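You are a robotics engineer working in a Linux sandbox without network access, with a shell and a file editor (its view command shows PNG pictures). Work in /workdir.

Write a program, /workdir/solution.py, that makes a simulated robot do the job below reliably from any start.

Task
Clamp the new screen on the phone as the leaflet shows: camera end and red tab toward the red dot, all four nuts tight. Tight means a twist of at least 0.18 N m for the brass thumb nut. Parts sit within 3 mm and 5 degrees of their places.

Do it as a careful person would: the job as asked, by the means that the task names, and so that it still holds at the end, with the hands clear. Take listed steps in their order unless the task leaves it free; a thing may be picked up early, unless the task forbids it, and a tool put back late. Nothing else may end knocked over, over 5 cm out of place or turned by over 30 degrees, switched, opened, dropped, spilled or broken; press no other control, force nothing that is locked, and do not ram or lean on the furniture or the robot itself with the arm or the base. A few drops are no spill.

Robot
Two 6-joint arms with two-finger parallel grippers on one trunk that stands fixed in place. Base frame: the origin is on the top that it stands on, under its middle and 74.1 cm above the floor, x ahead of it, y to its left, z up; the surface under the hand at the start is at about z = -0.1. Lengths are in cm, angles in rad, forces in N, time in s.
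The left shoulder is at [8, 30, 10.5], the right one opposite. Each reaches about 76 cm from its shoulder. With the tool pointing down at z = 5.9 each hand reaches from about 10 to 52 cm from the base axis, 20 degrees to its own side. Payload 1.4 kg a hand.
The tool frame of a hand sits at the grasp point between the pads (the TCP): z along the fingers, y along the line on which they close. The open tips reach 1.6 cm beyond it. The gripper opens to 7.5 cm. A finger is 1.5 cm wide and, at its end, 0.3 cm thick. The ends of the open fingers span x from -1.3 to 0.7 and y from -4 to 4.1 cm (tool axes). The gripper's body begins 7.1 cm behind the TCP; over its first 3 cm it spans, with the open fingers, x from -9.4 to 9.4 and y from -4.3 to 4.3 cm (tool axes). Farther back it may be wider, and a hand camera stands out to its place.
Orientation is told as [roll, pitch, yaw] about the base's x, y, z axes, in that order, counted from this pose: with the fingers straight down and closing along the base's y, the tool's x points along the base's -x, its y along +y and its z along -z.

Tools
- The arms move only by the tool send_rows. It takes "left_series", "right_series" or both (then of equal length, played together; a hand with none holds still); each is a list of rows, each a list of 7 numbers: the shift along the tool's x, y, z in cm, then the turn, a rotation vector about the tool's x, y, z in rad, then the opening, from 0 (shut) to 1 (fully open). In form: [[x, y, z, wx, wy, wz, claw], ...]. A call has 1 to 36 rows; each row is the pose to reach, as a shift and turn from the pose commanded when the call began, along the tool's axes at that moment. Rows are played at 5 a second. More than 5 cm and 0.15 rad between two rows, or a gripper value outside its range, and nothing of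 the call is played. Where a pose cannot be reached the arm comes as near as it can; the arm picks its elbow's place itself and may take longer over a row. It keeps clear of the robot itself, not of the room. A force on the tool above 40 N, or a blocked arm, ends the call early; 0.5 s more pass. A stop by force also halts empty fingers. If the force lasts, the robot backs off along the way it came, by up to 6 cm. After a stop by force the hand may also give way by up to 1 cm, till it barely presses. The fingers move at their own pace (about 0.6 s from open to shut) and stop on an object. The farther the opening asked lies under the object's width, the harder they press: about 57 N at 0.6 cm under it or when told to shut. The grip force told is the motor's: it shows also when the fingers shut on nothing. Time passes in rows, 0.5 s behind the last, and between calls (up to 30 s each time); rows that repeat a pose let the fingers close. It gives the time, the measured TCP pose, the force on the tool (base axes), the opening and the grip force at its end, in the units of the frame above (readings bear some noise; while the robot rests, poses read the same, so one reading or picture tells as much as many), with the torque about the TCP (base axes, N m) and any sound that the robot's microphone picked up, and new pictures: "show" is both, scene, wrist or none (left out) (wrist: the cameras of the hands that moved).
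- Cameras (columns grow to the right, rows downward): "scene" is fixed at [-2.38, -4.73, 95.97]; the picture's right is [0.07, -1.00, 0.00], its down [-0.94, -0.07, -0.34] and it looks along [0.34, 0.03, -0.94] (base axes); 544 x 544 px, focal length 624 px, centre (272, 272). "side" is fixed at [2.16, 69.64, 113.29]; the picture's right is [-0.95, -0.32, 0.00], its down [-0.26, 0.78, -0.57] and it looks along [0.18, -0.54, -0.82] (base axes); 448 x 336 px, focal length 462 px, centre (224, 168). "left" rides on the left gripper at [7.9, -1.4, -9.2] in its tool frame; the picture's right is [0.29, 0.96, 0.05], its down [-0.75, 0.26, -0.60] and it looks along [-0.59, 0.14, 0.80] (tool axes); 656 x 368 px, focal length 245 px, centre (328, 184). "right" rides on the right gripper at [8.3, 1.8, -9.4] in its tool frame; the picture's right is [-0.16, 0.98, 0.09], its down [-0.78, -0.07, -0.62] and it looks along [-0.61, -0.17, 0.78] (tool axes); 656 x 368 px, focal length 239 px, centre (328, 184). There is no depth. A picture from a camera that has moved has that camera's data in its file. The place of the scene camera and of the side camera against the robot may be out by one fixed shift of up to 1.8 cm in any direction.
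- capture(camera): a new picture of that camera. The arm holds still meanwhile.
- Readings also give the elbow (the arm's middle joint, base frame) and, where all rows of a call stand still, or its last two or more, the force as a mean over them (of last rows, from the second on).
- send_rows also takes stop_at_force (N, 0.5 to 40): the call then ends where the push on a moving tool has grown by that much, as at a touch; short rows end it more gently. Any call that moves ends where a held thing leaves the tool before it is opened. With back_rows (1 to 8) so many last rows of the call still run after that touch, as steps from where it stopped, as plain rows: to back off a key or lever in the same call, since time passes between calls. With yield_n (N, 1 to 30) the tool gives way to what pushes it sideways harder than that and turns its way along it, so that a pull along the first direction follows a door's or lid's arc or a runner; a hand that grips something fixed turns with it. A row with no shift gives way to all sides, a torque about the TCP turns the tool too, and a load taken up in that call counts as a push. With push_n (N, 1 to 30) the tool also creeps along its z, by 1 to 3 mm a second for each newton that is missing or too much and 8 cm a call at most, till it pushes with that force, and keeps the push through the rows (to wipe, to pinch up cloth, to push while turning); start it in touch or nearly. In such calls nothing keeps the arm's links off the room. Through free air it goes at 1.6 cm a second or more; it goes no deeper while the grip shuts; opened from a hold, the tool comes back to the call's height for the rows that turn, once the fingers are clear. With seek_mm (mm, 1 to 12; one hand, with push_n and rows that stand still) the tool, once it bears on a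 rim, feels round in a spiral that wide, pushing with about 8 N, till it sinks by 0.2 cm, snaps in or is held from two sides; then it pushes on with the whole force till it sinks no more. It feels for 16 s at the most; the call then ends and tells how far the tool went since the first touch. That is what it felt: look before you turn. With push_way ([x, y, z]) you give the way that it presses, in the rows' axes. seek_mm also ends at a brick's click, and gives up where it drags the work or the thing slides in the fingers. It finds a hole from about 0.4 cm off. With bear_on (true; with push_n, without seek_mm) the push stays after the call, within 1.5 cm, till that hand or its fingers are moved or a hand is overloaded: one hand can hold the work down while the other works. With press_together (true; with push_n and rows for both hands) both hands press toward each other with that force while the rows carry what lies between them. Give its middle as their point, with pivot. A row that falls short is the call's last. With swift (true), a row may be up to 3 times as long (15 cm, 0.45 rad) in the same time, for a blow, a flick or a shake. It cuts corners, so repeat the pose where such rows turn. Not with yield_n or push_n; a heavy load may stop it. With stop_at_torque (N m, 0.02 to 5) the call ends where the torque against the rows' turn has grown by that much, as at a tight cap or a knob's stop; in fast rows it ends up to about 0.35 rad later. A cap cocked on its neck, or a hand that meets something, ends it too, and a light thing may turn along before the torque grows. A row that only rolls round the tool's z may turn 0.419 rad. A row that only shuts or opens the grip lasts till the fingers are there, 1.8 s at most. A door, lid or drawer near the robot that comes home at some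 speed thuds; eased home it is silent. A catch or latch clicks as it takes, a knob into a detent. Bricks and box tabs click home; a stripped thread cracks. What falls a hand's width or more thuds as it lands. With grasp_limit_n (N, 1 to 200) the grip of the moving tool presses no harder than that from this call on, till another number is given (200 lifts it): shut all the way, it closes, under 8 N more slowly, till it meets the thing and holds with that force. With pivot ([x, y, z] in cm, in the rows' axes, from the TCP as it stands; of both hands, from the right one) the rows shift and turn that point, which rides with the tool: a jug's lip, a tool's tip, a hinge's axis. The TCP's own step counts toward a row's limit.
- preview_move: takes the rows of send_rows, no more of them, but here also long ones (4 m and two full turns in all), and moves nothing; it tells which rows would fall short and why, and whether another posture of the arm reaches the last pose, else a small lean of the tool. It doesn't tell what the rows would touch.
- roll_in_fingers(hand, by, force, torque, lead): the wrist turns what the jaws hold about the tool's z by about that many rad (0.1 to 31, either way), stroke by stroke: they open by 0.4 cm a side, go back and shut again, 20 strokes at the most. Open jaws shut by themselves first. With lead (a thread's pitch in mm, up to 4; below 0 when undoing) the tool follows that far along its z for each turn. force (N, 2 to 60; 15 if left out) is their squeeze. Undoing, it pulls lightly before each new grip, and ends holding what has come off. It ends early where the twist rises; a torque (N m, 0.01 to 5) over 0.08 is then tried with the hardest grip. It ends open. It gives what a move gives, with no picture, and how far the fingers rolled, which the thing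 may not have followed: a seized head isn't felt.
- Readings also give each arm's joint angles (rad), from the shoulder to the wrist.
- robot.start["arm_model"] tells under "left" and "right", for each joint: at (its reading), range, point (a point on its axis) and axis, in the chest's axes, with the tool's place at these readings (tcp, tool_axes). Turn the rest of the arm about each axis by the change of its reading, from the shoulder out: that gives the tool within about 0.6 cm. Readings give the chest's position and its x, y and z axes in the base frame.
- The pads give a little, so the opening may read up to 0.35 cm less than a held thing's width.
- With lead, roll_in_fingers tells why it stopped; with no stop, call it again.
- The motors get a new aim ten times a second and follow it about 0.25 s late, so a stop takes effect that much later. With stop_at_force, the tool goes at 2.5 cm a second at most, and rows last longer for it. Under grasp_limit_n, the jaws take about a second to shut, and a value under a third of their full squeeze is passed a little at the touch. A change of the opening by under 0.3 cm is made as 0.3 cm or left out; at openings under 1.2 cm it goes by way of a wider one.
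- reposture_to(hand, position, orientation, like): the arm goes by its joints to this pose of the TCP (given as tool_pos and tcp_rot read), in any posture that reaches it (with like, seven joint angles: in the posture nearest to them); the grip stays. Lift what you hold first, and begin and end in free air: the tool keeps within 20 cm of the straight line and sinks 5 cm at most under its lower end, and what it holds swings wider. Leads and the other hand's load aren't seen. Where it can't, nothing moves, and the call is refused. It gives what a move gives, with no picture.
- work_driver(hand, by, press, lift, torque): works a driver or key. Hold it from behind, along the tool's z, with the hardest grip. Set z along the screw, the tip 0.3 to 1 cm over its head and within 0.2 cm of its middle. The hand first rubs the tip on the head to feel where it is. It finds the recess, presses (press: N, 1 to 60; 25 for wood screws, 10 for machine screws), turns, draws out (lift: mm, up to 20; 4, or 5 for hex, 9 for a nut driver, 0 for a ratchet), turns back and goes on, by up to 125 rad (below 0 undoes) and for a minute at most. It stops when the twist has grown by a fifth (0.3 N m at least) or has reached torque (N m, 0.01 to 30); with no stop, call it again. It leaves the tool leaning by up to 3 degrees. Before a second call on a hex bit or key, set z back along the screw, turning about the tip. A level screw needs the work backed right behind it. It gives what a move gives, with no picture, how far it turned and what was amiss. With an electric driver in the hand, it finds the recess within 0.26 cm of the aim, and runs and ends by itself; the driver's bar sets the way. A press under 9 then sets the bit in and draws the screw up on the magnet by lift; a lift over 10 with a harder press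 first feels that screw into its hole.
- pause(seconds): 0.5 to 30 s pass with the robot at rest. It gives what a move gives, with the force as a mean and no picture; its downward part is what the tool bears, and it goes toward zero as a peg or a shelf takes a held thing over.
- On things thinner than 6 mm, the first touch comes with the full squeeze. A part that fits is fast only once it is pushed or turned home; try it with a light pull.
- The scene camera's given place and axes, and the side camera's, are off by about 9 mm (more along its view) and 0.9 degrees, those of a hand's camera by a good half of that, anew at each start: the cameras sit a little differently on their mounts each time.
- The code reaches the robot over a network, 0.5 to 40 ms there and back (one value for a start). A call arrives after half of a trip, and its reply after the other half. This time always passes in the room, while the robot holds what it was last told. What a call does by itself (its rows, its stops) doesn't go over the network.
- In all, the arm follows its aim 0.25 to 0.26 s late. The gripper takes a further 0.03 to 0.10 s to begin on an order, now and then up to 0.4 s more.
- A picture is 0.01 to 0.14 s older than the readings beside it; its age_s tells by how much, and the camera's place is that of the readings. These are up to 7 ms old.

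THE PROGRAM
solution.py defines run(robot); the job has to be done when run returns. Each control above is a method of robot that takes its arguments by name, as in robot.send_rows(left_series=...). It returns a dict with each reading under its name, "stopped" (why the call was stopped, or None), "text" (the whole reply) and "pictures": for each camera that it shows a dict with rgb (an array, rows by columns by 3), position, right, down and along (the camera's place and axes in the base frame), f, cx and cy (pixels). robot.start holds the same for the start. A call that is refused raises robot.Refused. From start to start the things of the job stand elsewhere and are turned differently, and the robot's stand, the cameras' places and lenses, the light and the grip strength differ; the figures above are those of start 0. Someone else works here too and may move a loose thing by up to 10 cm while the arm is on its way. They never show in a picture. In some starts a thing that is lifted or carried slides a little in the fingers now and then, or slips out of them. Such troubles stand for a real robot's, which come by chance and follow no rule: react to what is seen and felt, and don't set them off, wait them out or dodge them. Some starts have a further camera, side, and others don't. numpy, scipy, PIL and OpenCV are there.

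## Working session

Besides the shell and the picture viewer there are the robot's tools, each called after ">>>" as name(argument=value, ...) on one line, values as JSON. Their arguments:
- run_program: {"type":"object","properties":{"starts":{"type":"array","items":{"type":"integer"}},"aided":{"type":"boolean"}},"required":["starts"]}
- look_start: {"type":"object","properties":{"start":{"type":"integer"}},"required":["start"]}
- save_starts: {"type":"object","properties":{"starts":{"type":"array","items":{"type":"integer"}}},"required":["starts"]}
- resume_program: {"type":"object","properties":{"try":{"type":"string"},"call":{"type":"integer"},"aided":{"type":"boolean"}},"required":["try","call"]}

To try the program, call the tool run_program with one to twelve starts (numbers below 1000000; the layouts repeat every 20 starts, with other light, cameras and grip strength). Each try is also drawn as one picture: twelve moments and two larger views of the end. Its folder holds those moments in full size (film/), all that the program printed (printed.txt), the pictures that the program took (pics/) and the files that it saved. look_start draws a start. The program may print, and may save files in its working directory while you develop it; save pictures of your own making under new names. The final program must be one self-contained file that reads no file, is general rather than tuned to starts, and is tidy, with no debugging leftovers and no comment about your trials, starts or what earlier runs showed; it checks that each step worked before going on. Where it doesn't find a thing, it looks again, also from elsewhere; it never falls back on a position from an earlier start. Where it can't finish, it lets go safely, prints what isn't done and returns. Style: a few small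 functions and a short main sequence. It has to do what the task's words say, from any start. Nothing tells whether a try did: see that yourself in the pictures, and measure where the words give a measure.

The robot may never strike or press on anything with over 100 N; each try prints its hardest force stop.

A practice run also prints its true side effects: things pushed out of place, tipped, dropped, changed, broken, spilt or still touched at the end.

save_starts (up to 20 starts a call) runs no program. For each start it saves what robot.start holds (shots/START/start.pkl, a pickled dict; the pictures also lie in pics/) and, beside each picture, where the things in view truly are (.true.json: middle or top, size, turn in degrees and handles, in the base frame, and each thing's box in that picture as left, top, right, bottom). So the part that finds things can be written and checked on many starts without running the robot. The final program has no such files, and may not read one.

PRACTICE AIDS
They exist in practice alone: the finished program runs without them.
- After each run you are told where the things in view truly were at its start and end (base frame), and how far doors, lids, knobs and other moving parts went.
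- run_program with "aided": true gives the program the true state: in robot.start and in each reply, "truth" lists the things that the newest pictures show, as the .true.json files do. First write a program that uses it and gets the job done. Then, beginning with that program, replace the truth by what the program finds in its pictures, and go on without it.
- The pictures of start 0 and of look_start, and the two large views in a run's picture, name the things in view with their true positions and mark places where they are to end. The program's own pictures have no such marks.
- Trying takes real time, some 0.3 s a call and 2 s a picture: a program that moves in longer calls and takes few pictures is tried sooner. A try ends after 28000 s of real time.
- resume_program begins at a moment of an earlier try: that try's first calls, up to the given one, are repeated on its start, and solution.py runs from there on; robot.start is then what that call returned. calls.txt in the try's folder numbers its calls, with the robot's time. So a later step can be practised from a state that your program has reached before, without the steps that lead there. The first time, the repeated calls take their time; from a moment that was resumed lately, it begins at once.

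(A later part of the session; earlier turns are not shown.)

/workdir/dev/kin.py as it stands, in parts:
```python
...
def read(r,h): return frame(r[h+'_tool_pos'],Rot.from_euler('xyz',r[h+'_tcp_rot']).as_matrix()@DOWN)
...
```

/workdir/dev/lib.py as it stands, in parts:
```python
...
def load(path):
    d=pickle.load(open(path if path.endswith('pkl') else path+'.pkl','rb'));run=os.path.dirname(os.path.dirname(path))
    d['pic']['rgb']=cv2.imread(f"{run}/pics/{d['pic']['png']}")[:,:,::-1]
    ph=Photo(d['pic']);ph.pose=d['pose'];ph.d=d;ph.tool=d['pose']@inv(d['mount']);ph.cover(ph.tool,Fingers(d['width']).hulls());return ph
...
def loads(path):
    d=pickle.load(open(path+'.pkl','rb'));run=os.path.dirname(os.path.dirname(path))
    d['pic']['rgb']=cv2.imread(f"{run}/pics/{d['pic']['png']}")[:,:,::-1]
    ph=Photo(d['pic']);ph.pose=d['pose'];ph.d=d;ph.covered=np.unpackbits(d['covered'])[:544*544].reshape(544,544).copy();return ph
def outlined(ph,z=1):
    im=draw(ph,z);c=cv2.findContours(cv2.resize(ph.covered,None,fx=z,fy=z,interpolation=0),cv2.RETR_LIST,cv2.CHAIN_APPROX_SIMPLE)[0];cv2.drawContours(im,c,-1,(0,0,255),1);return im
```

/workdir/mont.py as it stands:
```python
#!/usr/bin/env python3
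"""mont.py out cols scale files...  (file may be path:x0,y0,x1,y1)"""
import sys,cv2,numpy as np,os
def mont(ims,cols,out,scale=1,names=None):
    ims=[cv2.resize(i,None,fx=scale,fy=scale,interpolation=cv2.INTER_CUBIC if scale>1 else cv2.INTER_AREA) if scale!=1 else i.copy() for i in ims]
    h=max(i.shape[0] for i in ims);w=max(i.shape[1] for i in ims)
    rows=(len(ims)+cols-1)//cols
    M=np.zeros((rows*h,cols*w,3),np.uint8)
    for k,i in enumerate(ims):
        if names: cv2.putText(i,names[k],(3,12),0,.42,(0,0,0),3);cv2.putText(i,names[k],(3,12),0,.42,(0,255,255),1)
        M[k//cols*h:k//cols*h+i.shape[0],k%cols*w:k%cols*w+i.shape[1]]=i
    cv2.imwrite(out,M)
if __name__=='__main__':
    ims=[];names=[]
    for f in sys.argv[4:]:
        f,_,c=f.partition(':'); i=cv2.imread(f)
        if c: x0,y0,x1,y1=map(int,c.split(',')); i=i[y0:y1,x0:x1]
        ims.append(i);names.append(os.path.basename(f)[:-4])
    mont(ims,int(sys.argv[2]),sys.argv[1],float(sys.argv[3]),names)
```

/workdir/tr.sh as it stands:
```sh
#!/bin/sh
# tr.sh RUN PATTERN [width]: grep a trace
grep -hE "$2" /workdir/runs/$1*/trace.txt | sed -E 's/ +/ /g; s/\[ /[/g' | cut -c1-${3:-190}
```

>>> run_program(starts=[86,93,95,98,99,110,111,81], aided=true)

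```text
start 86: the program ran to its end; ended at 357 s after 282 calls; force stops 0; side effects: none; picture: runs/044_start86/film.png
truly, at the start (base frame, cm): press base middle [28.2, 2.4, 2.4], turned -107.0 degrees; screenless phone middle [51.3, 25.6, -0.3], turned -101.0 degrees; red-tabbed screen middle [33.4, 30.3, 1.0], turned 171.0 degrees; orange press pad middle [32.2, 21.3, 1.4], turned 179.0 degrees; press plate middle [44.2, 2.1, 1.1], turned -103.0 degrees; white stop sleeve middle [10.3, -13.0, 0.7], turned 29.0 degrees; white stop sleeve middle [55.3, -25.1, 0.7], turned -69.0 degrees; white stop sleeve middle [23.9, -18.7, 0.7], turned -136.0 degrees; white stop sleeve middle [26.0, -11.7, 0.7], turned -13.0 degrees; brass thumb nut middle [21.1, -16.1, 0.1], turned 178.0 degrees; brass thumb nut middle [11.9, 8.1, 0.1], turned 130.0 degrees; brass thumb nut middle [15.2, -0.6, 0.1], turned 72.0 degrees; brass thumb nut middle [27.5, -23.1, 0.1], turned -47.0 degrees; green button middle [47.2, 39.6, -0.2], turned -80.0 degrees; charge gauge middle [39.3, 44.7, 0.7], turned -103.0 degrees; corner guard middle [29.1, 40.0, 0.4], turned -108.0 degrees
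truly, at the end (base frame, cm): press base middle [28.2, 2.4, 2.4], turned -107.0 degrees; screenless phone middle [28.2, 2.4, 1.9], turned -107.0 degrees; red-tabbed screen middle [28.2, 2.5, 2.4], turned -107.0 degrees; orange press pad middle [28.2, 2.4, 3.0], turned 73.0 degrees; press plate middle [44.2, 2.1, 1.1], turned -103.0 degrees; white stop sleeve middle [10.3, -13.0, 0.7], turned 29.0 degrees; white stop sleeve middle [55.3, -25.1, 0.7], turned -69.0 degrees; white stop sleeve middle [23.9, -18.7, 0.7], turned -136.0 degrees; white stop sleeve middle [26.0, -11.7, 0.7], turned -13.0 degrees; brass thumb nut middle [21.1, -16.1, 0.1], turned 178.0 degrees; brass thumb nut middle [11.9, 8.1, 0.1], turned 130.0 degrees; brass thumb nut middle [15.2, -0.6, 0.1], turned 72.0 degrees; brass thumb nut middle [27.5, -23.1, 0.1], turned -47.0 degrees; corner guard middle [28.2, 54.5, 0.4], turned -108.0 degrees; corner guard middle [29.1, 40.0, 0.4], turned -108.0 degrees; charge gauge middle [39.3, 44.7, 0.7], turned -103.0 degrees
Trying again, as DROP left the tool.
Trying again, as DROP left the tool.
Trying again, as DROP left the tool.
The screen is clamped; the nuts are tight at N m.

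start 93: the program ran to its end; ended at 740 s after 614 calls; force stops 0; side effects: none; picture: runs/044_start93/film.png
truly, at the start (base frame, cm): press base middle [19.8, -4.0, 2.0], turned -174.0 degrees; screenless phone middle [19.0, 22.7, 1.1], turned -162.0 degrees; red-tabbed screen middle [20.9, 31.5, 0.9], turned -173.0 degrees; orange press pad middle [31.1, 26.5, -0.3], turned -91.0 degrees; press plate middle [37.2, 9.6, 0.8], turned -87.0 degrees; white stop sleeve middle [33.8, -22.6, 0.5], turned 49.0 degrees; white stop sleeve middle [40.2, -16.7, 0.5], turned 117.0 degrees; white stop sleeve middle [20.5, -26.1, 0.5], turned -65.0 degrees; white stop sleeve middle [40.0, -10.9, 0.5], turned -45.0 degrees; brass thumb nut middle [11.5, -19.3, -0.1], turned 36.0 degrees; brass thumb nut middle [24.1, -20.3, -0.1], turned -178.0 degrees; brass thumb nut middle [32.9, -12.3, -0.1], turned -55.0 degrees; brass thumb nut middle [16.6, -25.5, -0.1], turned 170.0 degrees; green button middle [32.4, 52.8, -0.3], turned -32.0 degrees; screen press leaflet middle [54.8, 5.4, 11.8], turned -86.0 degrees; corner guard middle [14.6, 46.3, 0.2], turned -125.0 degrees
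truly, at the end (base frame, cm): press base middle [19.8, -4.0, 2.0], turned -174.0 degrees; screenless phone middle [19.8, -4.0, 1.5], turned -174.0 degrees; red-tabbed screen middle [19.7, -4.0, 1.9], turned -174.0 degrees; orange press pad middle [19.6, -3.9, 2.5], turned -174.0 degrees; press plate middle [37.2, 9.6, 0.8], turned -87.0 degrees; white stop sleeve middle [33.8, -22.6, 0.5], turned 49.0 degrees; white stop sleeve middle [40.2, -16.7, 0.5], turned 117.0 degrees; white stop sleeve middle [20.5, -26.1, 0.5], turned -65.0 degrees; white stop sleeve middle [40.0, -10.9, 0.5], turned -45.0 degrees; brass thumb nut middle [11.5, -19.3, -0.1], turned 36.0 degrees; brass thumb nut middle [24.0, -20.1, -0.1], turned 178.0 degrees; brass thumb nut middle [32.9, -12.3, -0.1], turned -55.0 degrees; brass thumb nut middle [16.6, -25.5, -0.1], turned 170.0 degrees; charge gauge middle [20.7, 46.9, 0.7], turned -87.0 degrees; corner guard middle [8.8, 46.5, 0.2], turned -37.0 degrees
Trying again, as DROP left the tool.
Trying again, as DROP left the tool.
Trying again, as the fingers miss the screen.
Trying again, as the fingers miss the screen.
Trying again, as the fingers miss the screen.
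Trying again, as the upturned screen is not where it was.
Trying again, as the upturned screen is not where it was.
Trying again, as the fingers miss the screen.
Trying again, as no screen is to be seen.
Trying again, as there was no room for a finger beside the screen.
Trying again, as DROP left the tool.
The screen is clamped; the nuts are tight at N m.

start 95: the program ran to its end; ended at 240 s after 176 calls; force stops 0; side effects: none; picture: runs/044_start95/film.png
truly, at the start (base frame, cm): press base middle [19.7, -0.9, 2.1], turned 92.0 degrees; screenless phone middle [21.6, 19.1, 1.2], turned 179.0 degrees; red-tabbed screen middle [19.7, 30.5, 1.0], turned -158.0 degrees; orange press pad middle [36.6, 28.1, -0.2], turned -58.0 degrees; press plate middle [37.1, -2.3, 0.8], turned 97.0 degrees; white stop sleeve middle [6.5, -13.7, 0.6], turned -44.0 degrees; white stop sleeve middle [30.5, 17.9, 0.6], turned 149.0 degrees; white stop sleeve middle [10.0, -10.5, 0.6], turned 127.0 degrees; white stop sleeve middle [12.5, -22.3, 0.6], turned 136.0 degrees; brass thumb nut middle [4.4, 7.7, -0.1], turned 160.0 degrees; brass thumb nut middle [27.5, -16.7, -0.1], turned 84.0 degrees; brass thumb nut middle [40.6, -14.4, -0.1], turned 46.0 degrees; brass thumb nut middle [30.2, -26.9, -0.1], turned -37.0 degrees; green button middle [32.5, 47.9, -0.2], turned -117.0 degrees; screen press leaflet middle [56.3, 7.1, 12.3], turned -83.0 degrees; charge gauge middle [19.4, 45.4, 0.7], turned -83.0 degrees
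truly, at the end (base frame, cm): press base middle [19.7, -0.9, 2.1], turned 93.0 degrees; screenless phone middle [19.7, -1.0, 1.6], turned 92.0 degrees; red-tabbed screen middle [19.7, -1.0, 2.0], turned 93.0 degrees; orange press pad middle [19.8, -0.9, 2.6], turned -88.0 degrees; press plate middle [37.1, -2.3, 0.8], turned 97.0 degrees; white stop sleeve middle [6.5, -13.7, 0.6], turned -44.0 degrees; white stop sleeve middle [30.5, 17.9, 0.6], turned 149.0 degrees; white stop sleeve middle [10.0, -10.5, 0.6], turned 127.0 degrees; white stop sleeve middle [12.5, -22.3, 0.6], turned 136.0 degrees; brass thumb nut middle [4.4, 7.7, -0.1], turned 160.0 degrees; brass thumb nut middle [27.5, -16.7, -0.1], turned 84.0 degrees; brass thumb nut middle [40.6, -14.4, -0.1], turned 46.0 degrees; brass thumb nut middle [30.2, -26.9, -0.1], turned -37.0 degrees; red fuse middle [18.8, 50.8, 0.7], turned -83.0 degrees; charge gauge middle [19.4, 45.4, 0.7], turned -83.0 degrees; torch block middle [25.6, 51.8, 0.2], turned -177.0 degrees
Trying again, as DROP left the tool.
Trying again, as DROP left the tool.
Trying again, as DROP left the tool.
The screen is clamped; the nuts are tight at N m.

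start 98: the program ran to its end; ended at 304 s after 185 calls; force stops 0; side effects: none; picture: runs/044_start98/film.png
truly, at the start (base frame, cm): press base middle [31.7, 10.4, 2.9], turned -87.0 degrees; screenless phone middle [29.5, 28.5, 1.8], turned 180.0 degrees; red-tabbed screen middle [26.7, 37.2, 1.6], turned 174.0 degrees; orange press pad middle [43.9, 37.4, 0.5], turned -47.0 degrees; press plate middle [47.1, 12.6, 1.6], turned 92.0 degrees; white stop sleeve middle [21.7, 11.2, 1.3], turned 65.0 degrees; white stop sleeve middle [16.1, 22.7, 1.3], turned -25.0 degrees; white stop sleeve middle [34.8, -8.7, 1.3], turned 52.0 degrees; white stop sleeve middle [38.5, -19.6, 1.3], turned -98.0 degrees; brass thumb nut middle [17.8, -1.1, 0.6], turned 98.0 degrees; brass thumb nut middle [47.6, -16.3, 0.6], turned 176.0 degrees; brass thumb nut middle [19.9, -9.7, 0.6], turned -83.0 degrees; brass thumb nut middle [35.8, -13.8, 0.6], turned -7.0 degrees; green button middle [41.0, 52.0, 0.4], turned -51.0 degrees; screen press leaflet middle [64.5, 14.2, 12.5], turned -84.0 degrees; lamp lens middle [45.0, 61.5, 0.5], turned -88.0 degrees
truly, at the end (base frame, cm): press base middle [31.7, 10.4, 2.9], turned -87.0 degrees; screenless phone middle [31.7, 10.4, 2.4], turned -87.0 degrees; red-tabbed screen middle [31.7, 10.4, 2.9], turned -87.0 degrees; orange press pad middle [31.7, 10.3, 3.5], turned -87.0 degrees; press plate middle [47.1, 12.6, 1.6], turned 92.0 degrees; white stop sleeve middle [21.7, 11.2, 1.3], turned 65.0 degrees; white stop sleeve middle [16.1, 22.7, 1.3], turned -25.0 degrees; white stop sleeve middle [34.8, -8.7, 1.3], turned 52.0 degrees; white stop sleeve middle [38.5, -19.6, 1.3], turned -98.0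 degrees; brass thumb nut middle [17.8, -1.1, 0.6], turned 98.0 degrees; brass thumb nut middle [47.6, -16.3, 0.6], turned 176.0 degrees; brass thumb nut middle [19.9, -9.7, 0.6], turned -83.0 degrees; brass thumb nut middle [35.8, -13.8, 0.6], turned -7.0 degrees; corner guard middle [22.8, 52.0, 1.0], turned -109.0 degrees; charge gauge middle [28.4, 53.7, 1.3], turned -84.0 degrees; torch block middle [33.7, 57.8, 0.8], turned 149.0 degrees
Trying again, as DROP left the tool.
Trying again, as DROP left the tool.
Trying again, as DROP left the tool.
Trying again, as the screen needs another grip.
The screen is clamped; the nuts are tight at N m.

start 99: the program ran to its end; ended at 321 s after 262 calls; force stops 0; side effects: none; picture: runs/044_start99/film.png
truly, at the start (base frame, cm): press base middle [22.6, 9.9, 2.6], turned -92.0 degrees; screenless phone middle [21.0, 25.5, 1.5], turned -178.0 degrees; red-tabbed screen middle [22.2, 34.7, 1.3], turned 167.0 degrees; orange press pad middle [37.6, 26.8, 0.2], turned -65.0 degrees; press plate middle [36.9, 8.7, 1.3], turned -98.0 degrees; white stop sleeve middle [23.1, -9.3, 1.0], turned 68.0 degrees; white stop sleeve middle [12.3, -9.4, 1.0], turned 97.0 degrees; white stop sleeve middle [10.1, 6.2, 1.0], turned -10.0 degrees; white stop sleeve middle [7.3, -7.2, 1.0], turned -166.0 degrees; brass thumb nut middle [29.5, -4.2, 0.3], turned -138.0 degrees; brass thumb nut middle [13.8, -5.2, 0.3], turned 97.0 degrees; brass thumb nut middle [20.8, -3.8, 0.3], turned -164.0 degrees; brass thumb nut middle [34.5, -7.0, 0.3], turned 161.0 degrees; green button middle [34.4, 45.0, 0.2], turned -77.0 degrees; torch block middle [37.3, 53.1, 0.4], turned -165.0 degrees; screen press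 leaflet middle [54.8, 6.8, 12.2], turned -93.0 degrees
truly, at the end (base frame, cm): press base middle [22.6, 9.9, 2.6], turned -92.0 degrees; screenless phone middle [22.6, 10.0, 2.1], turned -92.0 degrees; red-tabbed screen middle [22.6, 10.0, 2.6], turned -92.0 degrees; orange press pad middle [22.6, 10.1, 3.2], turned -92.0 degrees; press plate middle [36.9, 8.7, 1.3], turned -98.0 degrees; white stop sleeve middle [23.1, -9.3, 1.0], turned 68.0 degrees; white stop sleeve middle [12.3, -9.4, 1.0], turned 97.0 degrees; white stop sleeve middle [10.1, 6.2, 1.0], turned -10.0 degrees; white stop sleeve middle [7.3, -7.2, 1.0], turned -166.0 degrees; brass thumb nut middle [29.5, -4.2, 0.3], turned -138.0 degrees; brass thumb nut middle [13.8, -5.2, 0.3], turned 97.0 degrees; brass thumb nut middle [20.8, -3.8, 0.3], turned -164.0 degrees; brass thumb nut middle [34.5, -7.0, 0.3], turned 161.0 degrees; corner guard middle [12.4, 50.7, 0.7], turned -110.0 degrees; green button middle [34.4, 45.0, 0.2], turned -77.0 degrees; charging board middle [25.7, 62.1, 1.5], turned -93.0 degrees
Trying again, as DROP left the tool.
Trying again, as the screen needs another grip.
Trying again, as DROP left the tool.
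Trying again, as DROP left the tool.
The screen is clamped; the nuts are tight at N m.

start 110: the program ran to its end; ended at 342 s after 225 calls; force stops 0; side effects: none; picture: runs/044_start110/film.png
truly, at the start (base frame, cm): press base middle [25.0, -4.6, 3.0], turned -104.0 degrees; screenless phone middle [29.4, 11.2, 1.8], turned 164.0 degrees; red-tabbed screen middle [29.9, 21.7, 1.6], turned 171.0 degrees; orange press pad middle [40.4, 14.9, 0.5], turned -98.0 degrees; press plate middle [39.2, -11.8, 1.7], turned -104.0 degrees; white stop sleeve middle [15.4, -32.7, 1.3], turned 5.0 degrees; white stop sleeve middle [36.9, -33.6, 1.3], turned 31.0 degrees; white stop sleeve middle [28.2, -24.9, 1.3], turned 56.0 degrees; white stop sleeve middle [13.7, -0.3, 1.3], turned -3.0 degrees; brass thumb nut middle [2.9, -15.9, 0.7], turned -145.0 degrees; brass thumb nut middle [7.2, -9.1, 0.7], turned -58.0 degrees; brass thumb nut middle [18.7, -36.6, 0.7], turned 7.0 degrees; brass thumb nut middle [38.1, 2.4, 0.7], turned 4.0 degrees; charge gauge middle [35.1, 36.7, 1.4], turned -102.0 degrees; green button middle [48.7, 34.6, 0.4], turned -73.0 degrees; red fuse middle [36.2, 42.1, 1.4], turned -102.0 degrees
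truly, at the end (base frame, cm): press base middle [25.0, -4.6, 3.0], turned -104.0 degrees; screenless phone middle [25.0, -4.5, 2.5], turned -104.0 degrees; red-tabbed screen middle [25.0, -4.5, 3.0], turned -104.0 degrees; orange press pad middle [25.1, -4.7, 3.6], turned 76.0 degrees; press plate middle [39.2, -11.8, 1.7], turned -104.0 degrees; white stop sleeve middle [15.4, -32.7, 1.3], turned 5.0 degrees; white stop sleeve middle [36.9, -33.6, 1.3], turned 31.0 degrees; white stop sleeve middle [28.2, -24.9, 1.3], turned 56.0 degrees; white stop sleeve middle [13.7, -0.3, 1.3], turned -3.0 degrees; brass thumb nut middle [2.9, -15.9, 0.7], turned -145.0 degrees; brass thumb nut middle [7.2, -9.1, 0.7], turned -58.0 degrees; brass thumb nut middle [18.7, -36.6, 0.7], turned 7.0 degrees; brass thumb nut middle [38.1, 2.4, 0.7], turned 4.0 degrees; corner guard middle [32.1, 43.8, 1.0], turned -85.0 degrees; charging board middle [37.4, 48.1, 1.9], turned -102.0 degrees; corner guard middle [29.6, 34.4, 1.0], turned -141.0 degrees
Trying again, as DROP left the tool.
Trying again, as DROP left the tool.
Trying again, as the fingers miss the screen.
Trying again, as DROP left the tool.
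The screen is clamped; the nuts are tight at N m.

start 111: the program ran to its end; ended at 324 s after 382 calls; force stops 0; side effects: none; picture: runs/044_start111/film.png
truly, at the start (base frame, cm): press base middle [23.0, -10.5, 2.2], turned -12.0 degrees; screenless phone middle [30.4, 11.1, 1.0], turned 167.0 degrees; red-tabbed screen middle [32.5, 18.7, 0.8], turned 173.0 degrees; orange press pad middle [48.0, 14.4, -0.3], turned -95.0 degrees; press plate middle [44.3, -5.9, 0.8], turned 84.0 degrees; white stop sleeve middle [39.4, -19.7, 0.5], turned 82.0 degrees; white stop sleeve middle [3.7, -15.4, 0.5], turned 46.0 degrees; white stop sleeve middle [36.2, -26.9, 0.5], turned -46.0 degrees; white stop sleeve middle [16.7, 4.9, 0.5], turned 141.0 degrees; brass thumb nut middle [36.4, -22.8, -0.2], turned -82.0 degrees; brass thumb nut middle [30.1, -26.3, -0.2], turned -172.0 degrees; brass thumb nut middle [31.2, -37.2, -0.2], turned 167.0 degrees; brass thumb nut middle [24.6, -27.7, -0.2], turned -152.0 degrees; charge gauge middle [34.8, 34.8, 0.6], turned -96.0 degrees; green button middle [48.2, 32.1, -0.4], turned -98.0 degrees; red fuse middle [35.4, 40.7, 0.6], turned -96.0 degrees
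truly, at the end (base frame, cm): press base middle [23.0, -10.5, 2.2], turned -12.0 degrees; red-tabbed screen middle [23.1, -10.5, 2.1], turned -12.0 degrees; orange press pad middle [22.9, -10.6, 2.9], turned -12.0 degrees; press plate middle [44.3, -5.9, 0.8], turned 84.0 degrees; white stop sleeve middle [39.4, -19.7, 0.5], turned 82.0 degrees; white stop sleeve middle [3.7, -15.4, 0.5], turned 46.0 degrees; white stop sleeve middle [36.2, -26.9, 0.5], turned -46.0 degrees; white stop sleeve middle [16.7, 4.9, 0.5], turned 141.0 degrees; brass thumb nut middle [36.4, -22.8, -0.2], turned -82.0 degrees; brass thumb nut middle [30.1, -26.3, -0.2], turned -172.0 degrees; brass thumb nut middle [31.2, -37.2, -0.2], turned 167.0 degrees; brass thumb nut middle [24.6, -27.7, -0.2], turned -152.0 degrees; corner guard middle [31.7, 38.9, 0.1], turned -75.0 degrees; corner guard middle [23.9, 33.3, 0.1], turned -137.0 degrees; red fuse middle [35.4, 40.7, 0.6], turned -96.0 degrees; charge gauge middle [34.8, 34.8, 0.6], turned -96.0 degrees
Trying again, as DROP left the tool.
Trying again, as DROP left the tool.
Trying again, as DROP left the tool.
The screen is clamped; the nuts are tight at N m.

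start 81: the program ran to its end; ended at 372 s after 514 calls; force stops 0; side effects: none; picture: runs/044_start81/film.png
truly, at the start (base frame, cm): press base middle [31.4, 12.2, 2.4], turned -77.0 degrees; screenless phone middle [27.2, 28.8, 1.3], turned -167.0 degrees; red-tabbed screen middle [22.9, 37.0, 1.1], turned 167.0 degrees; orange press pad middle [43.4, 33.6, -0.1], turned -95.0 degrees; press plate middle [45.6, 16.2, 1.1], turned 103.0 degrees; white stop sleeve middle [24.4, -7.0, 0.8], turned -97.0 degrees; white stop sleeve middle [14.6, -1.1, 0.8], turned -116.0 degrees; white stop sleeve middle [30.9, -11.8, 0.8], turned -110.0 degrees; white stop sleeve middle [21.2, 0.8, 0.8], turned -34.0 degrees; brass thumb nut middle [13.3, -22.8, 0.1], turned -146.0 degrees; brass thumb nut middle [15.3, 8.8, 0.1], turned -155.0 degrees; brass thumb nut middle [26.6, -19.6, 0.1], turned -22.0 degrees; brass thumb nut middle [41.3, -6.4, 0.1], turned -29.0 degrees; screen press leaflet middle [62.7, 17.6, 12.1], turned -79.0 degrees; charge gauge middle [23.1, 53.3, 0.8], turned -79.0 degrees; torch block middle [27.3, 57.0, 0.2], turned 167.0 degrees
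truly, at the end (base frame, cm): press base middle [31.4, 12.2, 2.4], turned -77.0 degrees; screenless phone middle [31.3, 12.2, 1.9], turned -77.0 degrees; red-tabbed screen middle [31.4, 12.2, 2.3], turned -77.0 degrees; orange press pad middle [31.3, 12.1, 3.0], turned 102.0 degrees; press plate middle [45.6, 16.2, 1.1], turned 103.0 degrees; white stop sleeve middle [26.3, -8.0, 0.1], turned -119.0 degrees; white stop sleeve middle [14.6, -1.1, 0.8], turned -116.0 degrees; white stop sleeve middle [30.9, -11.8, 0.8], turned -110.0 degrees; white stop sleeve middle [21.2, 0.8, 0.8], turned -34.0 degrees; brass thumb nut middle [13.3, -22.8, 0.1], turned -146.0 degrees; brass thumb nut middle [15.3, 8.8, 0.1], turned -155.0 degrees; brass thumb nut middle [26.6, -19.6, 0.1], turned -22.0 degrees; brass thumb nut middle [41.3, -6.4, 0.1], turned -29.0 degrees; charge gauge middle [23.1, 53.3, 0.8], turned -79.0 degrees; corner guard middle [17.5, 55.9, 0.4], turned -36.0 degrees; corner guard middle [11.1, 50.7, 0.4], turned -90.0 degrees
Trying again, as DROP left the tool.
Trying again, as the phone is not where it was.
Trying again, as DROP left the tool.
Trying again, as DROP left the tool.
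The screen is clamped; the nuts are tight at N m.
```

```bash
cd /workdir; cp -r src old/src_044; ./tr.sh 044_start93 'PLAN|TROUBLE| see |laid|SEATED|down|DRAW|RAIL' 190 | sed -n '12,75p'; echo; ./tr.sh 044_start81 'PLAN|TROUBLE|sweep sleeve| see ' 170 | head -24; grep -c RAIL runs/044*/trace.txt
```

```text
[144 111s] PLAN phone 6.175 right 0.2 ([37.0, -30.1], 31, 0.3) ([19.8, -3.9], 29, -1.0) (0, 0, 0.6)
[146 114s] see phone 0.993 374 [0.99] [-0.28 0.52 0.31 10.02 -6.61 -2.34] [([37.3, -29.7, -0.4], -164.0, 0)]
[148 116s] see phone 0.993 374 [0.99] [-0.69 -0.78 -0.48 -1. 1.08 1.24] [([37.3, -29.7, -0.4], -164.0, 0)]
[150 119s] down 0 [1.69 0.23 -0.41 -2.04 6.73 -1.12]
[170 142s] SEATED phone 0.978 372 [0.51 0.01 1.48] 0.002 [([19.8, -4.0, 1.5], -174.0, 0)]
[188 142s] PLAN screen 12.913 left -0.2 ([21.2, 31.8], 15, -0.0) ([19.9, -3.9], 37, 1.3) (0, 0, 1.3)
[191 150s] see screen 0.966 117 [0.97] [3. 4.23 6.39 -10.98 -13.88 26.43] [([20.9, 31.5, 0.9], -173.0, 0)]
[193 152s] see screen 0.901 117 [0.9] [-0.55 -0.12 -0.01 -3.46 -2.49 1.45] [([20.9, 31.5, 0.9], -173.0, 0)]
[195 155s] down 0 [-0.19 0.43 -1.49 -1.51 -3.44 -1.09]
[196 156s] RAIL [21. 31.36 0.93]
[200 162s] TROUBLE DROP left the tool 
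[206 172s] PLAN screen 31.222 left 0.2 ([20.3, 4.9], 29, -1.9) ([19.9, -3.9], 37, -1.9) (0, 0, 1.3)
[208 181s] see screen 0.817 82 [0.82] [-29.14 -1.97 16.06 -6.94 -4.44 -66.57] [([20.2, 5.1, -0.6], -174.0, 0)]
[210 184s] see screen 0.701 88 [0.7] [-4.29 1.79 -2.24 4.03 -1.08 0.96] [([20.2, 5.1, -0.6], -174.0, 0)]
[213 188s] down 0 [0.26 2.89 -1.49 -14.74 -17.84 42.25]
[218 194s] down 0.33 [0.41 4.03 -4.78 -15.95 -15.92 39.45]
[223 201s] down 0.66 [0.94 5.13 -5.35 -24.02 -17.8 39.42]
[228 208s] down 1 [1.01 7.51 -10.56 -34.12 -9.79 44.57]
[230 211s] TROUBLE the fingers miss the screen 
[233 220s] PLAN screen 32.124 right 0.2 ([20.3, 4.9], 38, -1.0) ([19.9, -3.9], 30, -1.0) (0, 0, 1.3)
[235 226s] see screen 0.693 108 [0.69] [10.24 -1.46 10.81 -19.52 -143.62 -47.37] [([20.2, 5.1, -0.6], -174.0, 0)]
[237 228s] see screen 0.712 110 [0.71] [-2.69 -0.57 -1.41 -1.9 -0.23 -2.59] [([20.2, 5.1, -0.6], -174.0, 0)]
[240 232s] down 0 [0.04 -0.18 -2.26 -1.08 -1.34 -4.02]
[245 238s] down 0.33 [-0.04 -1.93 -1.7 10.63 2.35 -0.9 ]
[250 244s] down 0.66 [-1.08 -0.12 -1.71 2.77 -0.85 0.56]
[255 251s] down 1 [-0.36 -3.92 -1.39 19.19 -0.67 -0.09]
[257 254s] TROUBLE the fingers miss the screen 
[260 259s] PLAN screen 19.086 right 0.2 ([19.5, 5.0], 37, -1.1) ([19.9, -3.9], 30, -1.0) (0, 0, 1.3)
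[262 267s] see screen 0.744 114 [0.74] [-0.37 -0.36 1.99 5.77 -17.16 -3.57] [([20.2, 5.1, -0.6], -174.0, 0)]
[264 269s] see screen 0.734 112 [0.73] [0.22 0.32 -0.36 1.87 -3.1 -1.07] [([20.2, 5.1, -0.6], -174.0, 0)]
[267 273s] down 0 [0.1 1.27 0.49 -5.85 -2.68 -0.18]
[270 277s] down 0.33 [-0.15 1. -2.13 -3.27 -0.66 -1.12]
[275 283s] down 0.66 [-1.37 1.74 -2.51 -6.11 -5.02 -3.32]
[280 290s] down 1 [-3.07 2.76 -4.27 -10.22 -9.59 -2.9 ]
[282 293s] TROUBLE the fingers miss the screen 
[291 311s] PLAN upturned screen 3.274 left 0 ([23.7, 3.2], 32, -0.6) ([23.7, 3.2], 32, -0.6) None
[293 315s] see upturned screen 0.432 68 [0.43] [3.86 7.26 16.82 0.68 -154.84 113.39] [([20.2, 5.1, -0.6], -174.0, 0)]
[293 315s] TROUBLE the upturned screen is not where it was 
[302 335s] PLAN upturned screen 3.308 left 0 ([23.4, 3.2], 32, -0.4) ([23.4, 3.2], 32, -0.4) None
[304 339s] see upturned screen 0.419 36 [0.42] [-7.27 -0.38 -0.59 -3.75 2.31 -0.71] [([20.2, 5.1, -0.6], -174.0, 0)]
[304 339s] TROUBLE the upturned screen is not where it was 
[306 345s] PLAN screen 34.222 left 0.2 ([20.3, 4.9], 29, -1.9) ([19.9, -3.9], 37, -1.9) (0, 0, 1.3)
[308 354s] see screen 0.774 81 [0.77] [-28.98 -2.03 15.98 -3.44 -6.72 -68.04] [([20.2, 5.1, -0.6], -174.0, 0)]
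[310 357s] see screen 0.678 89 [0.68] [-4.56 1.57 -2. -4.25 -2.69 1.78] [([20.2, 5.1, -0.6], -174.0, 0)]
[313 361s] down 0 [0.41 2.42 -0.2 -14.8 -17.41 43.19]
[318 368s] down 0.33 [0.55 4.12 -4.16 -18.21 -16.85 41.54]
[323 374s] down 0.66 [0.38 5.12 -4.96 -22.03 -16.84 44.92]
[328 382s] down 1 [0.13 7.41 -9.93 -36.38 -13.23 48.26]
[330 385s] TROUBLE the fingers miss the screen 
[397 537s] TROUBLE no screen is to be seen 
[400 540s] PLAN screen 35.898 left -0.2 ([20.3, 4.9], 29, -1.9) ([19.9, -3.9], 37, -1.8) (0, 0, 1.3)
[402 551s] see screen 0.952 94 [0.95] [-1.66 -2.55 -7.04 3.5 8.65 -65.17] [([20.2, 5.1, -0.6], -174.0, 0)]
[404 554s] see screen 0.954 113 [0.95] [-0.56 0.02 -0.56 2.59 -3.51 1.8 ] [([20.2, 5.1, -0.6], -174.0, 0)]
[407 559s] down 0 [-4.94 -12.93 10.94 53.33 -16.07 8.56]
[407 559s] DRAW [-0.11 0.99 0. ] [([20.2, 5.1, -0.6], -174.0, 0)]
[420 575s] TROUBLE there was no room for a finger beside the screen 
[424 584s] PLAN screen 35.109 right -0.2 ([20.4, 5.2], 38, -1.1) ([34.0, -30.0], 28, 0.1) None
[426 592s] see screen 0.974 122 [0.97] [5.3 -16.6 0.97 -6.2 -8.88 -106.29] [([19.9, 6.8, -0.6], 180.0, 0)]
[428 594s] see screen 0.98 140 [0.98] [-1.01 -0.4 -0.42 -7.68 1.19 -2.05] [([19.9, 6.8, -0.6], 180.0, 0)]
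[430 597s] down 0 [-0.55 -0.03 1.24 1.73 0.53 -2.25]
[441 612s] laid -0.129
[444 615s] PLAN screen 6.102 right 0.2 ([34.1, -30.0], 28, 0.1) ([19.9, -3.9], 30, -1.0) (0, 0, 1.3)
[446 619s] see screen 0.962 139 [0.96] [-0.99 1.32 0.39 11.24 -8. -2.56] [([34.3, -29.5, -0.6], -174.0, 0)]
[448 620s] see screen 0.963 139 [0.96] [-0.24 -0.75 -0.32 3.36 1.14 -0.72] [([34.3, -29.5, -0.6], -174.0, 0)]

[21 40s] sweep sleeve [(1.0, [21.5, 0.7]), (1.0, [31.3, -11.8]), (1.0, [15.0, -1.1]), (1.0, [24.9, -7.0])]
[23 47s] sweep sleeve [(1.0, [21.5, 0.7]), (1.0, [24.9, -7.0]), (1.0, [15.0, -1.1]), (1.0, [31.3, -11.8])]
[24 47s] sweep sleeve [(1.0, [21.5, 0.7]), (1.0, [24.9, -7.0]), (1.0, [15.0, -1.1]), (1.0, [31.3, -11.8])]
[24 47s] PLAN phone 16.583 left 0 ([27.6, 29.2], 22, 0.3) ([19.0, -12.0], 44, 1.1) None
[26 56s] see phone 0.993 374 [0.99] [4.55 5.17 7.72 -7.23 -4.39 -12.11] [([27.2, 28.8, 1.3], -167.0, 0)]
[28 58s] see phone 0.993 374 [0.99] [-0.45 0.32 0.25 1.12 2.16 -0.73] [([27.2, 28.8, 1.3], -167.0, 0)]
[40 75s] sweep sleeve [(1.0, [15.0, -1.1])]
[40 75s] PLAN phone 5.101 right 0.2 ([19.0, -11.7], 22, -1.2) ([31.6, 12.2], 49, 0.8) (0, 0, 0.6)
[43 86s] see phone 0.992 349 [0.99] [4.43 0.96 -3.47 10.68 -6.88 2.79] [([19.0, -11.9, -0.2], 164.0, 0)]
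[45 88s] see phone 0.993 374 [0.99] [0.36 -0.69 -0.36 4.72 -1.03 -0.08] [([19.0, -11.9, -0.2], 164.0, 0)]
[51 99s] TROUBLE DROP left the tool 
[57 108s] sweep sleeve [(1.0, [21.5, 0.7]), (1.0, [15.0, -1.1]), (1.0, [31.3, -11.8]), (1.0, [24.9, -7.0])]
[58 108s] sweep sleeve [(1.0, [21.5, 0.7]), (1.0, [15.0, -1.1]), (1.0, [24.9, -7.0]), (1.0, [31.3, -11.8])]
[58 108s] PLAN phone 12.461 left 0.2 ([32.4, 0.3], 40, -0.8) ([31.6, 12.2], 31, -0.7) (0, 0, 0.6)
[60 120s] see phone 0.336 122 [0.34] [-11.17 -7.25 6.04 -26.61 31.45 63.95] [([31.5, 0.1, 1.9], -88.0, 19)]
[60 120s] TROUBLE the phone is not where it was 
[62 126s] sweep sleeve [(1.0, [21.5, 0.7]), (1.0, [15.0, -1.1]), (1.0, [24.9, -7.0]), (1.0, [31.3, -11.8])]
[63 126s] sweep sleeve [(1.0, [21.5, 0.7]), (1.0, [15.0, -1.1]), (1.0, [24.9, -7.0]), (1.0, [31.3, -11.8])]
[63 126s] PLAN phone 14.369 right 0 ([32.4, 0.3], 40, 0.7) ([16.0, -12.0], 21, 0.5) None
[65 138s] see phone 0.943 365 [0.94] [2.17 -8.89 15.53 -31.49 330.85 137.09] [([31.5, 0.1, 1.9], -88.0, 19)]
[67 141s] see phone 0.854 334 [0.85] [-0.55 0.78 -0.15 17.75 0.09 3.26] [([31.5, 0.1, 1.9], -88.0, 19)]
[80 157s] sweep sleeve [(1.0, [21.5, 0.7]), (1.0, [15.0, -1.1]), (1.0, [31.3, -11.8])]
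[80 157s] PLAN phone 3.411 left 0.2 ([15.9, -12.1], 43, -0.3) ([31.6, 12.2], 31, -0.7) (0, 0, 0.6)
[83 170s] see phone 0.988 372 [0.99] [0.91 3.06 3.84 -6.98 -10.15 0.02] [([16.4, -12.5, -0.2], -96.0, 0)]
runs/044_start110/trace.txt:2
runs/044_start111/trace.txt:2
runs/044_start81/trace.txt:2
runs/044_start86/trace.txt:2
runs/044_start93/trace.txt:2
runs/044_start95/trace.txt:2
runs/044_start98/trace.txt:2
runs/044_start99/trace.txt:2
```

```bash
cd /workdir && ./tr.sh 044_start81 '^\[(6[7-9]|7[0-9]) ' 170 | grep -v sweep; cat > /tmp/a.py <<'EOF'
exec(open('/workdir/dev/lib.py').read())
fs=[]
for k,p in enumerate(['044_start93/dbg/0208_l','044_start93/dbg/0235_r','044_start81/dbg/0067_r']):
    ph=load('/workdir/runs/'+p); cv2.imwrite(f'v/t{k}.png',ph.d['pic']['rgb'][:,:,::-1]); fs.append(f'v/t{k}.png')
ims=[outlined(loads(f'/workdir/runs/044_start81/dbg/{p}_s'))[120:488,130:458] for p in ('0063','0080')]
cv2.imwrite('v/t3.png',np.hstack(ims)); fs.append('v/t3.png')
os.system('./mont.py v/m.png 2 1 '+' '.join(fs))
EOF
ls runs/044_start81/dbg | grep _s | head -20 | tr '\n' ' '; python3 /tmp/a.py
```

```text
[67 141s] see phone 0.854 334 [0.85] [-0.55 0.78 -0.15 17.75 0.09 3.26] [([31.5, 0.1, 1.9], -88.0, 19)]
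[68 143s] mv r [32. -3.25 2.59] lag [11 18 19 -19 10 14] F [1.4, -1.1, 1.8] w 7.51 0.0 
[69 144s] mv r [31.71 -3.27 2.21] lag [10 22 8 -10 9 14] F [0.4, -0.4, 2.8] w 7.51 0.0 
[69 144s] down 0 [-1.01 -0.66 -1.01 -2.4 0.81 1.34]
[70 145s] mv r [31.72 -3.28 2.21] lag [8 15 8 -9 10 6] F [0.8, 0.7, 2.4] w 6.05 16.6 
[71 147s] mv r [31.28 -4.39 4.32] lag [-11 -27 -32 17 -12 -10] F [-1.0, 1.0, -3.4] w 6.05 16.9 
[72 147s] held 0.837 318 [-1.22 -0.27 -0.26 3.23 2.48 -0.75] 5.903 [([31.0, -1.0, 3.9], -89.0, 18)]
[73 151s] mv r [15.72 -15.26 2.59] lag [9 2 9 -8 13 16] F [0.3, 1.0, 0.8] w 6.05 17.1 
[74 152s] mv r [15.79 -15.29 2.07] lag [17 -18 7 -6 17 18] F [1.8, 2.0, -0.5] w 6.05 16.3 
[75 153s] mv r [15.72 -15.22 1.51] lag [13 9 6 -4 15 14] F [0.3, -0.6, 1.8] w 6.05 16.8 
[76 154s] mv r [15.71 -15.29 1.47] lag [-7 19 20 -31 -12 -14] F [-0.6, -0.5, 8.2] w 6.05 17.6 
[77 155s] mv r [15.67 -15.32 1.49] lag [-7 25 33 -49 -13 -19] F [-1.0, 0.8, 10.8] w 6.05 17.0 
[77 155s] laid 0.448
[78 156s] mv r [15.77 -15.19 1.32] lag [-5 13 5 4 -8 -3] F [-0.1, 1.1, 5.0] w 7.04 0.0 
[79 157s] mv r [15.72 -15.4 5.01] lag [0 -14 -25 21 -3 2] F [1.0, -0.7, -1.8] w 7.04 0.0 
[79 157s] ===== bring phone
0003_s.pkl 0004_s.pkl 0005_s.jpg 0005_s.pkl 0021_s.pkl 0023_s.pkl 0024_s.pkl 0040_s.pkl 0057_s.pkl 0058_s.pkl 0062_s.pkl 0063_s.pkl 0080_s.pkl 0104_s.pkl 0136_s.pkl 0153_s.pkl 0265_s.pkl 0378_s.pkl 0494_s.pkl 
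```

View /workdir/v/m.png

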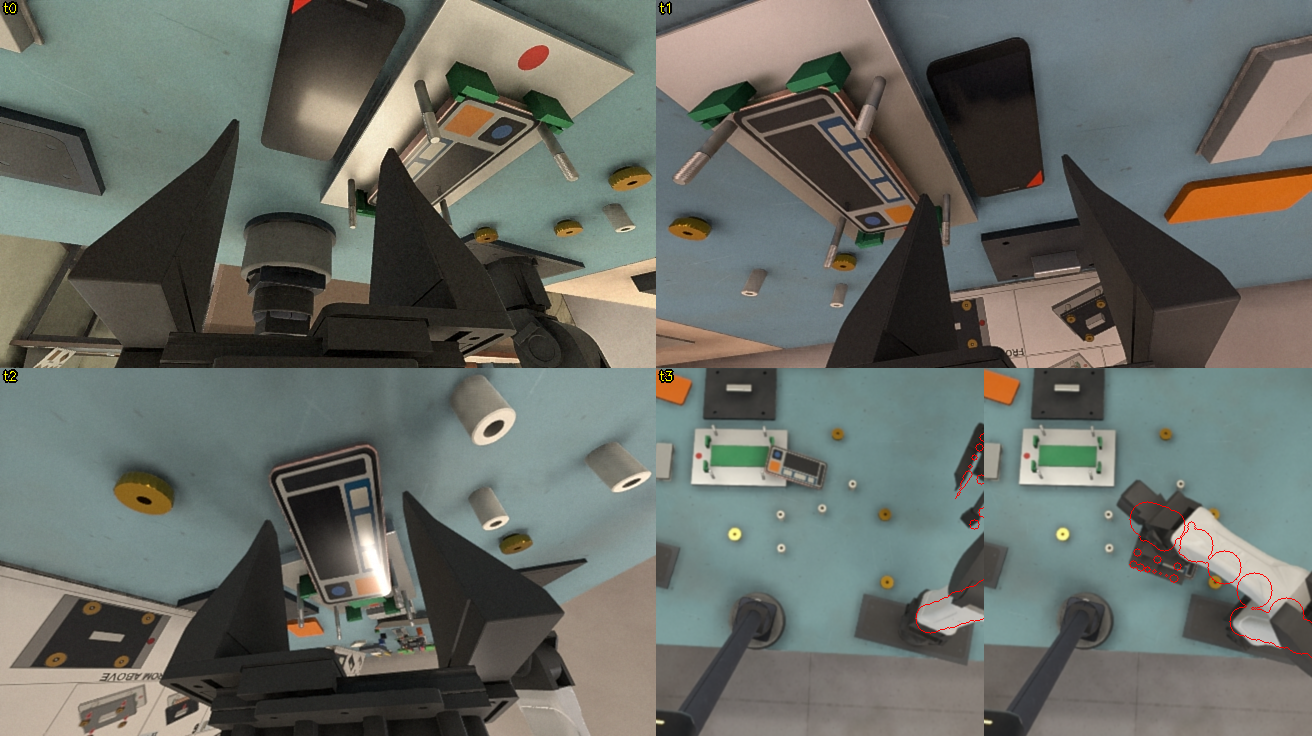

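```bash
cd /workdir && ./tr.sh 044_start81 'PLAN|TROUBLE|sweep sleeve| see | mv ' 150 | awk -F'[[ ]' '$2>=79 && $2<=104' | head -30; cat > /tmp/a.py <<'EOF'
exec(open('/workdir/dev/lib.py').read())
fs=[]
for k,p in enumerate(['044_start81/dbg/0083_l']):
    ph=load('/workdir/runs/'+p); cv2.imwrite(f'v/t{k}.png',ph.d['pic']['rgb'][:,:,::-1]); fs.append(f'v/t{k}.png')
ims=[outlined(loads(f'/workdir/runs/044_start81/dbg/{p}_s'))[120:488,130:458] for p in ('0104','0136')]
cv2.imwrite('v/t3.png',np.hstack(ims)); fs.append('v/t3.png')
os.system('./mont.py v/m.png 2 1 '+' '.join(fs))
EOF
python3 /tmp/a.py
```

```text
[79 157s] mv r [15.72 -15.4 5.01] lag [0 -14 -25 21 -3 2] F [1.0, -0.7, -1.8] w 7.04 0.0 
[80 157s] sweep sleeve [(1.0, [21.5, 0.7]), (1.0, [15.0, -1.1]), (1.0, [31.3, -11.8])]
[80 157s] PLAN phone 3.411 left 0.2 ([15.9, -12.1], 43, -0.3) ([31.6, 12.2], 31, -0.7) (0, 0, 0.6)
[81 163s] mv r [30.41 -34.95 11.6 ] lag [-6 4 -20 17 -5 14] F [-2.1, 0.6, -2.3] w 7.04 0.1 
[82 170s] mv l [15.87 -10.74 6.05] lag [-2 30 -1 -16 -6 -23] F [0.7, 0.3, 2.2] w 7.51 0.2 
[83 170s] see phone 0.988 372 [0.99] [0.91 3.06 3.84 -6.98 -10.15 0.02] [([16.4, -12.5, -0.2], -96.0, 0)]
[84 172s] mv l [16.3 -11.74 3.8 ] lag [-10 23 22 -25 -17 -14] F [-1.0, -0.9, 2.1] w 7.51 0.1 
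[85 172s] see phone 0.991 369 [0.99] [-0.33 1.38 -0.01 -0.15 1.35 2.06] [([16.4, -12.5, -0.2], -96.0, 0)]
[86 174s] mv l [16.35 -11.93 1.91] lag [-12 28 11 -16 -17 15] F [-1.2, 0.6, 1.0] w 7.51 0.0 
[87 175s] mv l [16.33 -11.99 1.88] lag [-6 14 9 -8 -8 9] F [0.7, 0.7, 3.5] w 6.02 16.0 
[88 177s] mv l [16.18 -11.24 3.94] lag [-7 -37 -19 13 -1 -8] F [-0.2, -0.3, -3.8] w 6.02 16.0 
[90 181s] mv l [31.43 12.76 6.23] lag [-1 13 8 -16 -13 -12] F [-0.4, 0.0, 0.8] w 6.02 16.3 
[92 182s] mv l [31.66 12.44 5.17] lag [1 -24 8 -17 -12 -12] F [2.7, -3.7, -0.5] w 6.02 15.9 
[94 184s] mv l [31.57 12.42 4.5 ] lag [-2 21 7 -14 -12 -13] F [-1.1, 1.7, 2.2] w 6.02 16.1 
[95 185s] mv l [31.54 12.51 4. ] lag [-1 15 13 -22 -13 -12] F [0.1, 0.0, 1.5] w 6.02 16.4 
[96 186s] mv l [31.48 12.42 3.58] lag [4 14 14 -26 -13 12] F [-0.4, -0.7, 2.0] w 6.02 16.6 
[97 187s] mv l [31.5 12.46 3.33] lag [-7 20 14 -29 -12 15] F [0.6, -0.8, 3.9] w 6.02 16.4 
[98 188s] mv l [31.49 12.47 3.33] lag [-7 27 22 -40 -12 18] F [-0.2, 0.8, 4.8] w 6.02 16.2 
[99 189s] mv l [31.48 12.47 3.34] lag [-6 35 29 -41 -11 21] F [-0.2, -0.1, 8.9] w 6.02 16.0 
[101 190s] mv l [31.6 12.43 2.9 ] lag [-7 3 5 2 -12 8] F [-0.8, -0.8, 0.0] w 7.04 0.1 
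[102 192s] mv l [31.51 12.54 6.5 ] lag [2 -20 -20 18 2 1] F [-0.3, -0.1, -1.6] w 7.04 0.0 
[104 192s] sweep sleeve [(1.0, [24.9, -7.1]), (1.0, [14.9, -1.2]), (1.0, [31.4, -11.9]), (1.0, [21.4, 0.8])]
```

View /workdir/v/m.png

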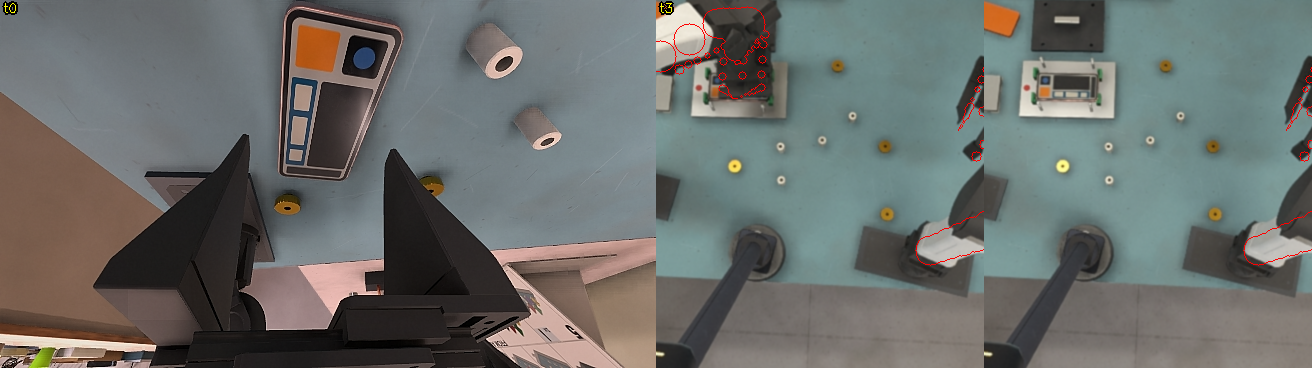

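```bash
cd /workdir && ./tr.sh 044_start81 'PLAN|TROUBLE|sweep sleeve| see |laid' 150 | awk -F'[[ ]' '$2>=136' | head -34
```

```text
[136 199s] sweep sleeve [(1.0, [24.9, -7.1]), (1.0, [14.9, -1.2]), (1.0, [31.4, -11.9]), (1.0, [21.4, 0.8])]
[136 199s] PLAN screen 9.583 left 0 ([23.0, 37.2], 18, -0.6) ([16.0, -9.0], 40, 1.7) None
[138 206s] see screen 0.944 137 [0.94] [-3.82 3.24 7.41 -8.02 -18.53 -64.51] [([22.9, 37.0, 1.1], 167.0, 0)]
[140 208s] see screen 0.958 121 [0.96] [0.01 -0.36 0.3 -0.47 9.15 2.24] [([22.9, 37.0, 1.1], 167.0, 0)]
[150 225s] laid 0.762
[153 227s] sweep sleeve [(1.0, [14.9, -1.2]), (0.74, [21.5, 0.8]), (0.72, [26.7, -19.7])]
[249 227s] PLAN screen 3.355 left 0 ([16.0, -9.0], 40, -1.5) ([31.7, 12.2], 31, -0.7) (0, 0, 1.3)
[251 240s] see screen 0.963 114 [0.96] [-1.4 -0.76 -1.34 6.85 -2.84 -1.49] [([15.8, -9.1, -0.4], -160.0, 0)]
[253 242s] see screen 0.944 112 [0.94] [0.22 0.16 -0.08 0.83 2.68 1.65] [([15.8, -9.1, -0.4], -160.0, 0)]
[259 250s] TROUBLE DROP left the tool 
[265 262s] sweep sleeve [(1.0, [24.9, -7.1]), (1.0, [14.9, -1.2]), (1.0, [31.4, -11.9]), (1.0, [21.5, 0.8])]
[361 262s] PLAN screen 6.344 left 0 ([15.9, -8.6], 40, -1.5) ([31.7, 12.2], 31, -0.7) (0, 0, 1.3)
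[363 275s] see screen 0.965 116 [0.97] [-1.66 -1.58 -1.43 6.72 -2.06 -4.22] [([15.7, -8.6, -0.4], -160.0, 0)]
[365 277s] see screen 0.974 130 [0.97] [0.19 0.16 -0.18 -0.33 2.52 0.11] [([15.7, -8.6, -0.4], -160.0, 0)]
[372 287s] TROUBLE DROP left the tool 
[378 299s] sweep sleeve [(1.0, [31.4, -11.9]), (1.0, [14.9, -1.2]), (1.0, [21.5, 0.8])]
[468 299s] PLAN screen 9.646 left 0.4 ([17.2, -6.8], 38, -1.4) ([31.7, 12.2], 31, -0.8) (0, 0, 1.3)
[470 311s] see screen 0.891 129 [0.89] [-0.38 -2.72 -2.76 1.22 1.32 -1.64] [([16.9, -6.7, -0.4], -150.0, 0)]
[472 313s] see screen 0.925 135 [0.92] [-0.2 0.1 -0.17 0.11 -2.95 -0.19] [([16.9, -6.7, -0.4], -150.0, 0)]
[494 336s] sweep sleeve [(1.0, [14.9, -1.2]), (1.0, [31.4, -11.8]), (1.0, [21.4, 0.8])]
[494 336s] PLAN pad 8.512 left 0.4 ([43.1, 33.4], 37, 1.4) ([31.9, 12.1], 32, -0.8) (0, 0, 1.55)
[496 344s] see pad 0.985 154 [0.98] [0.51 -10.48 -2.84 1.86 -8.56 -4.59] [([43.4, 33.6, -0.1], -95.0, 0)]
[498 346s] see pad 0.985 153 [0.99] [-0.16 -0.3 -0.2 -0.32 -0.71 -0.04] [([43.4, 33.6, -0.1], -95.0, 0)]
```

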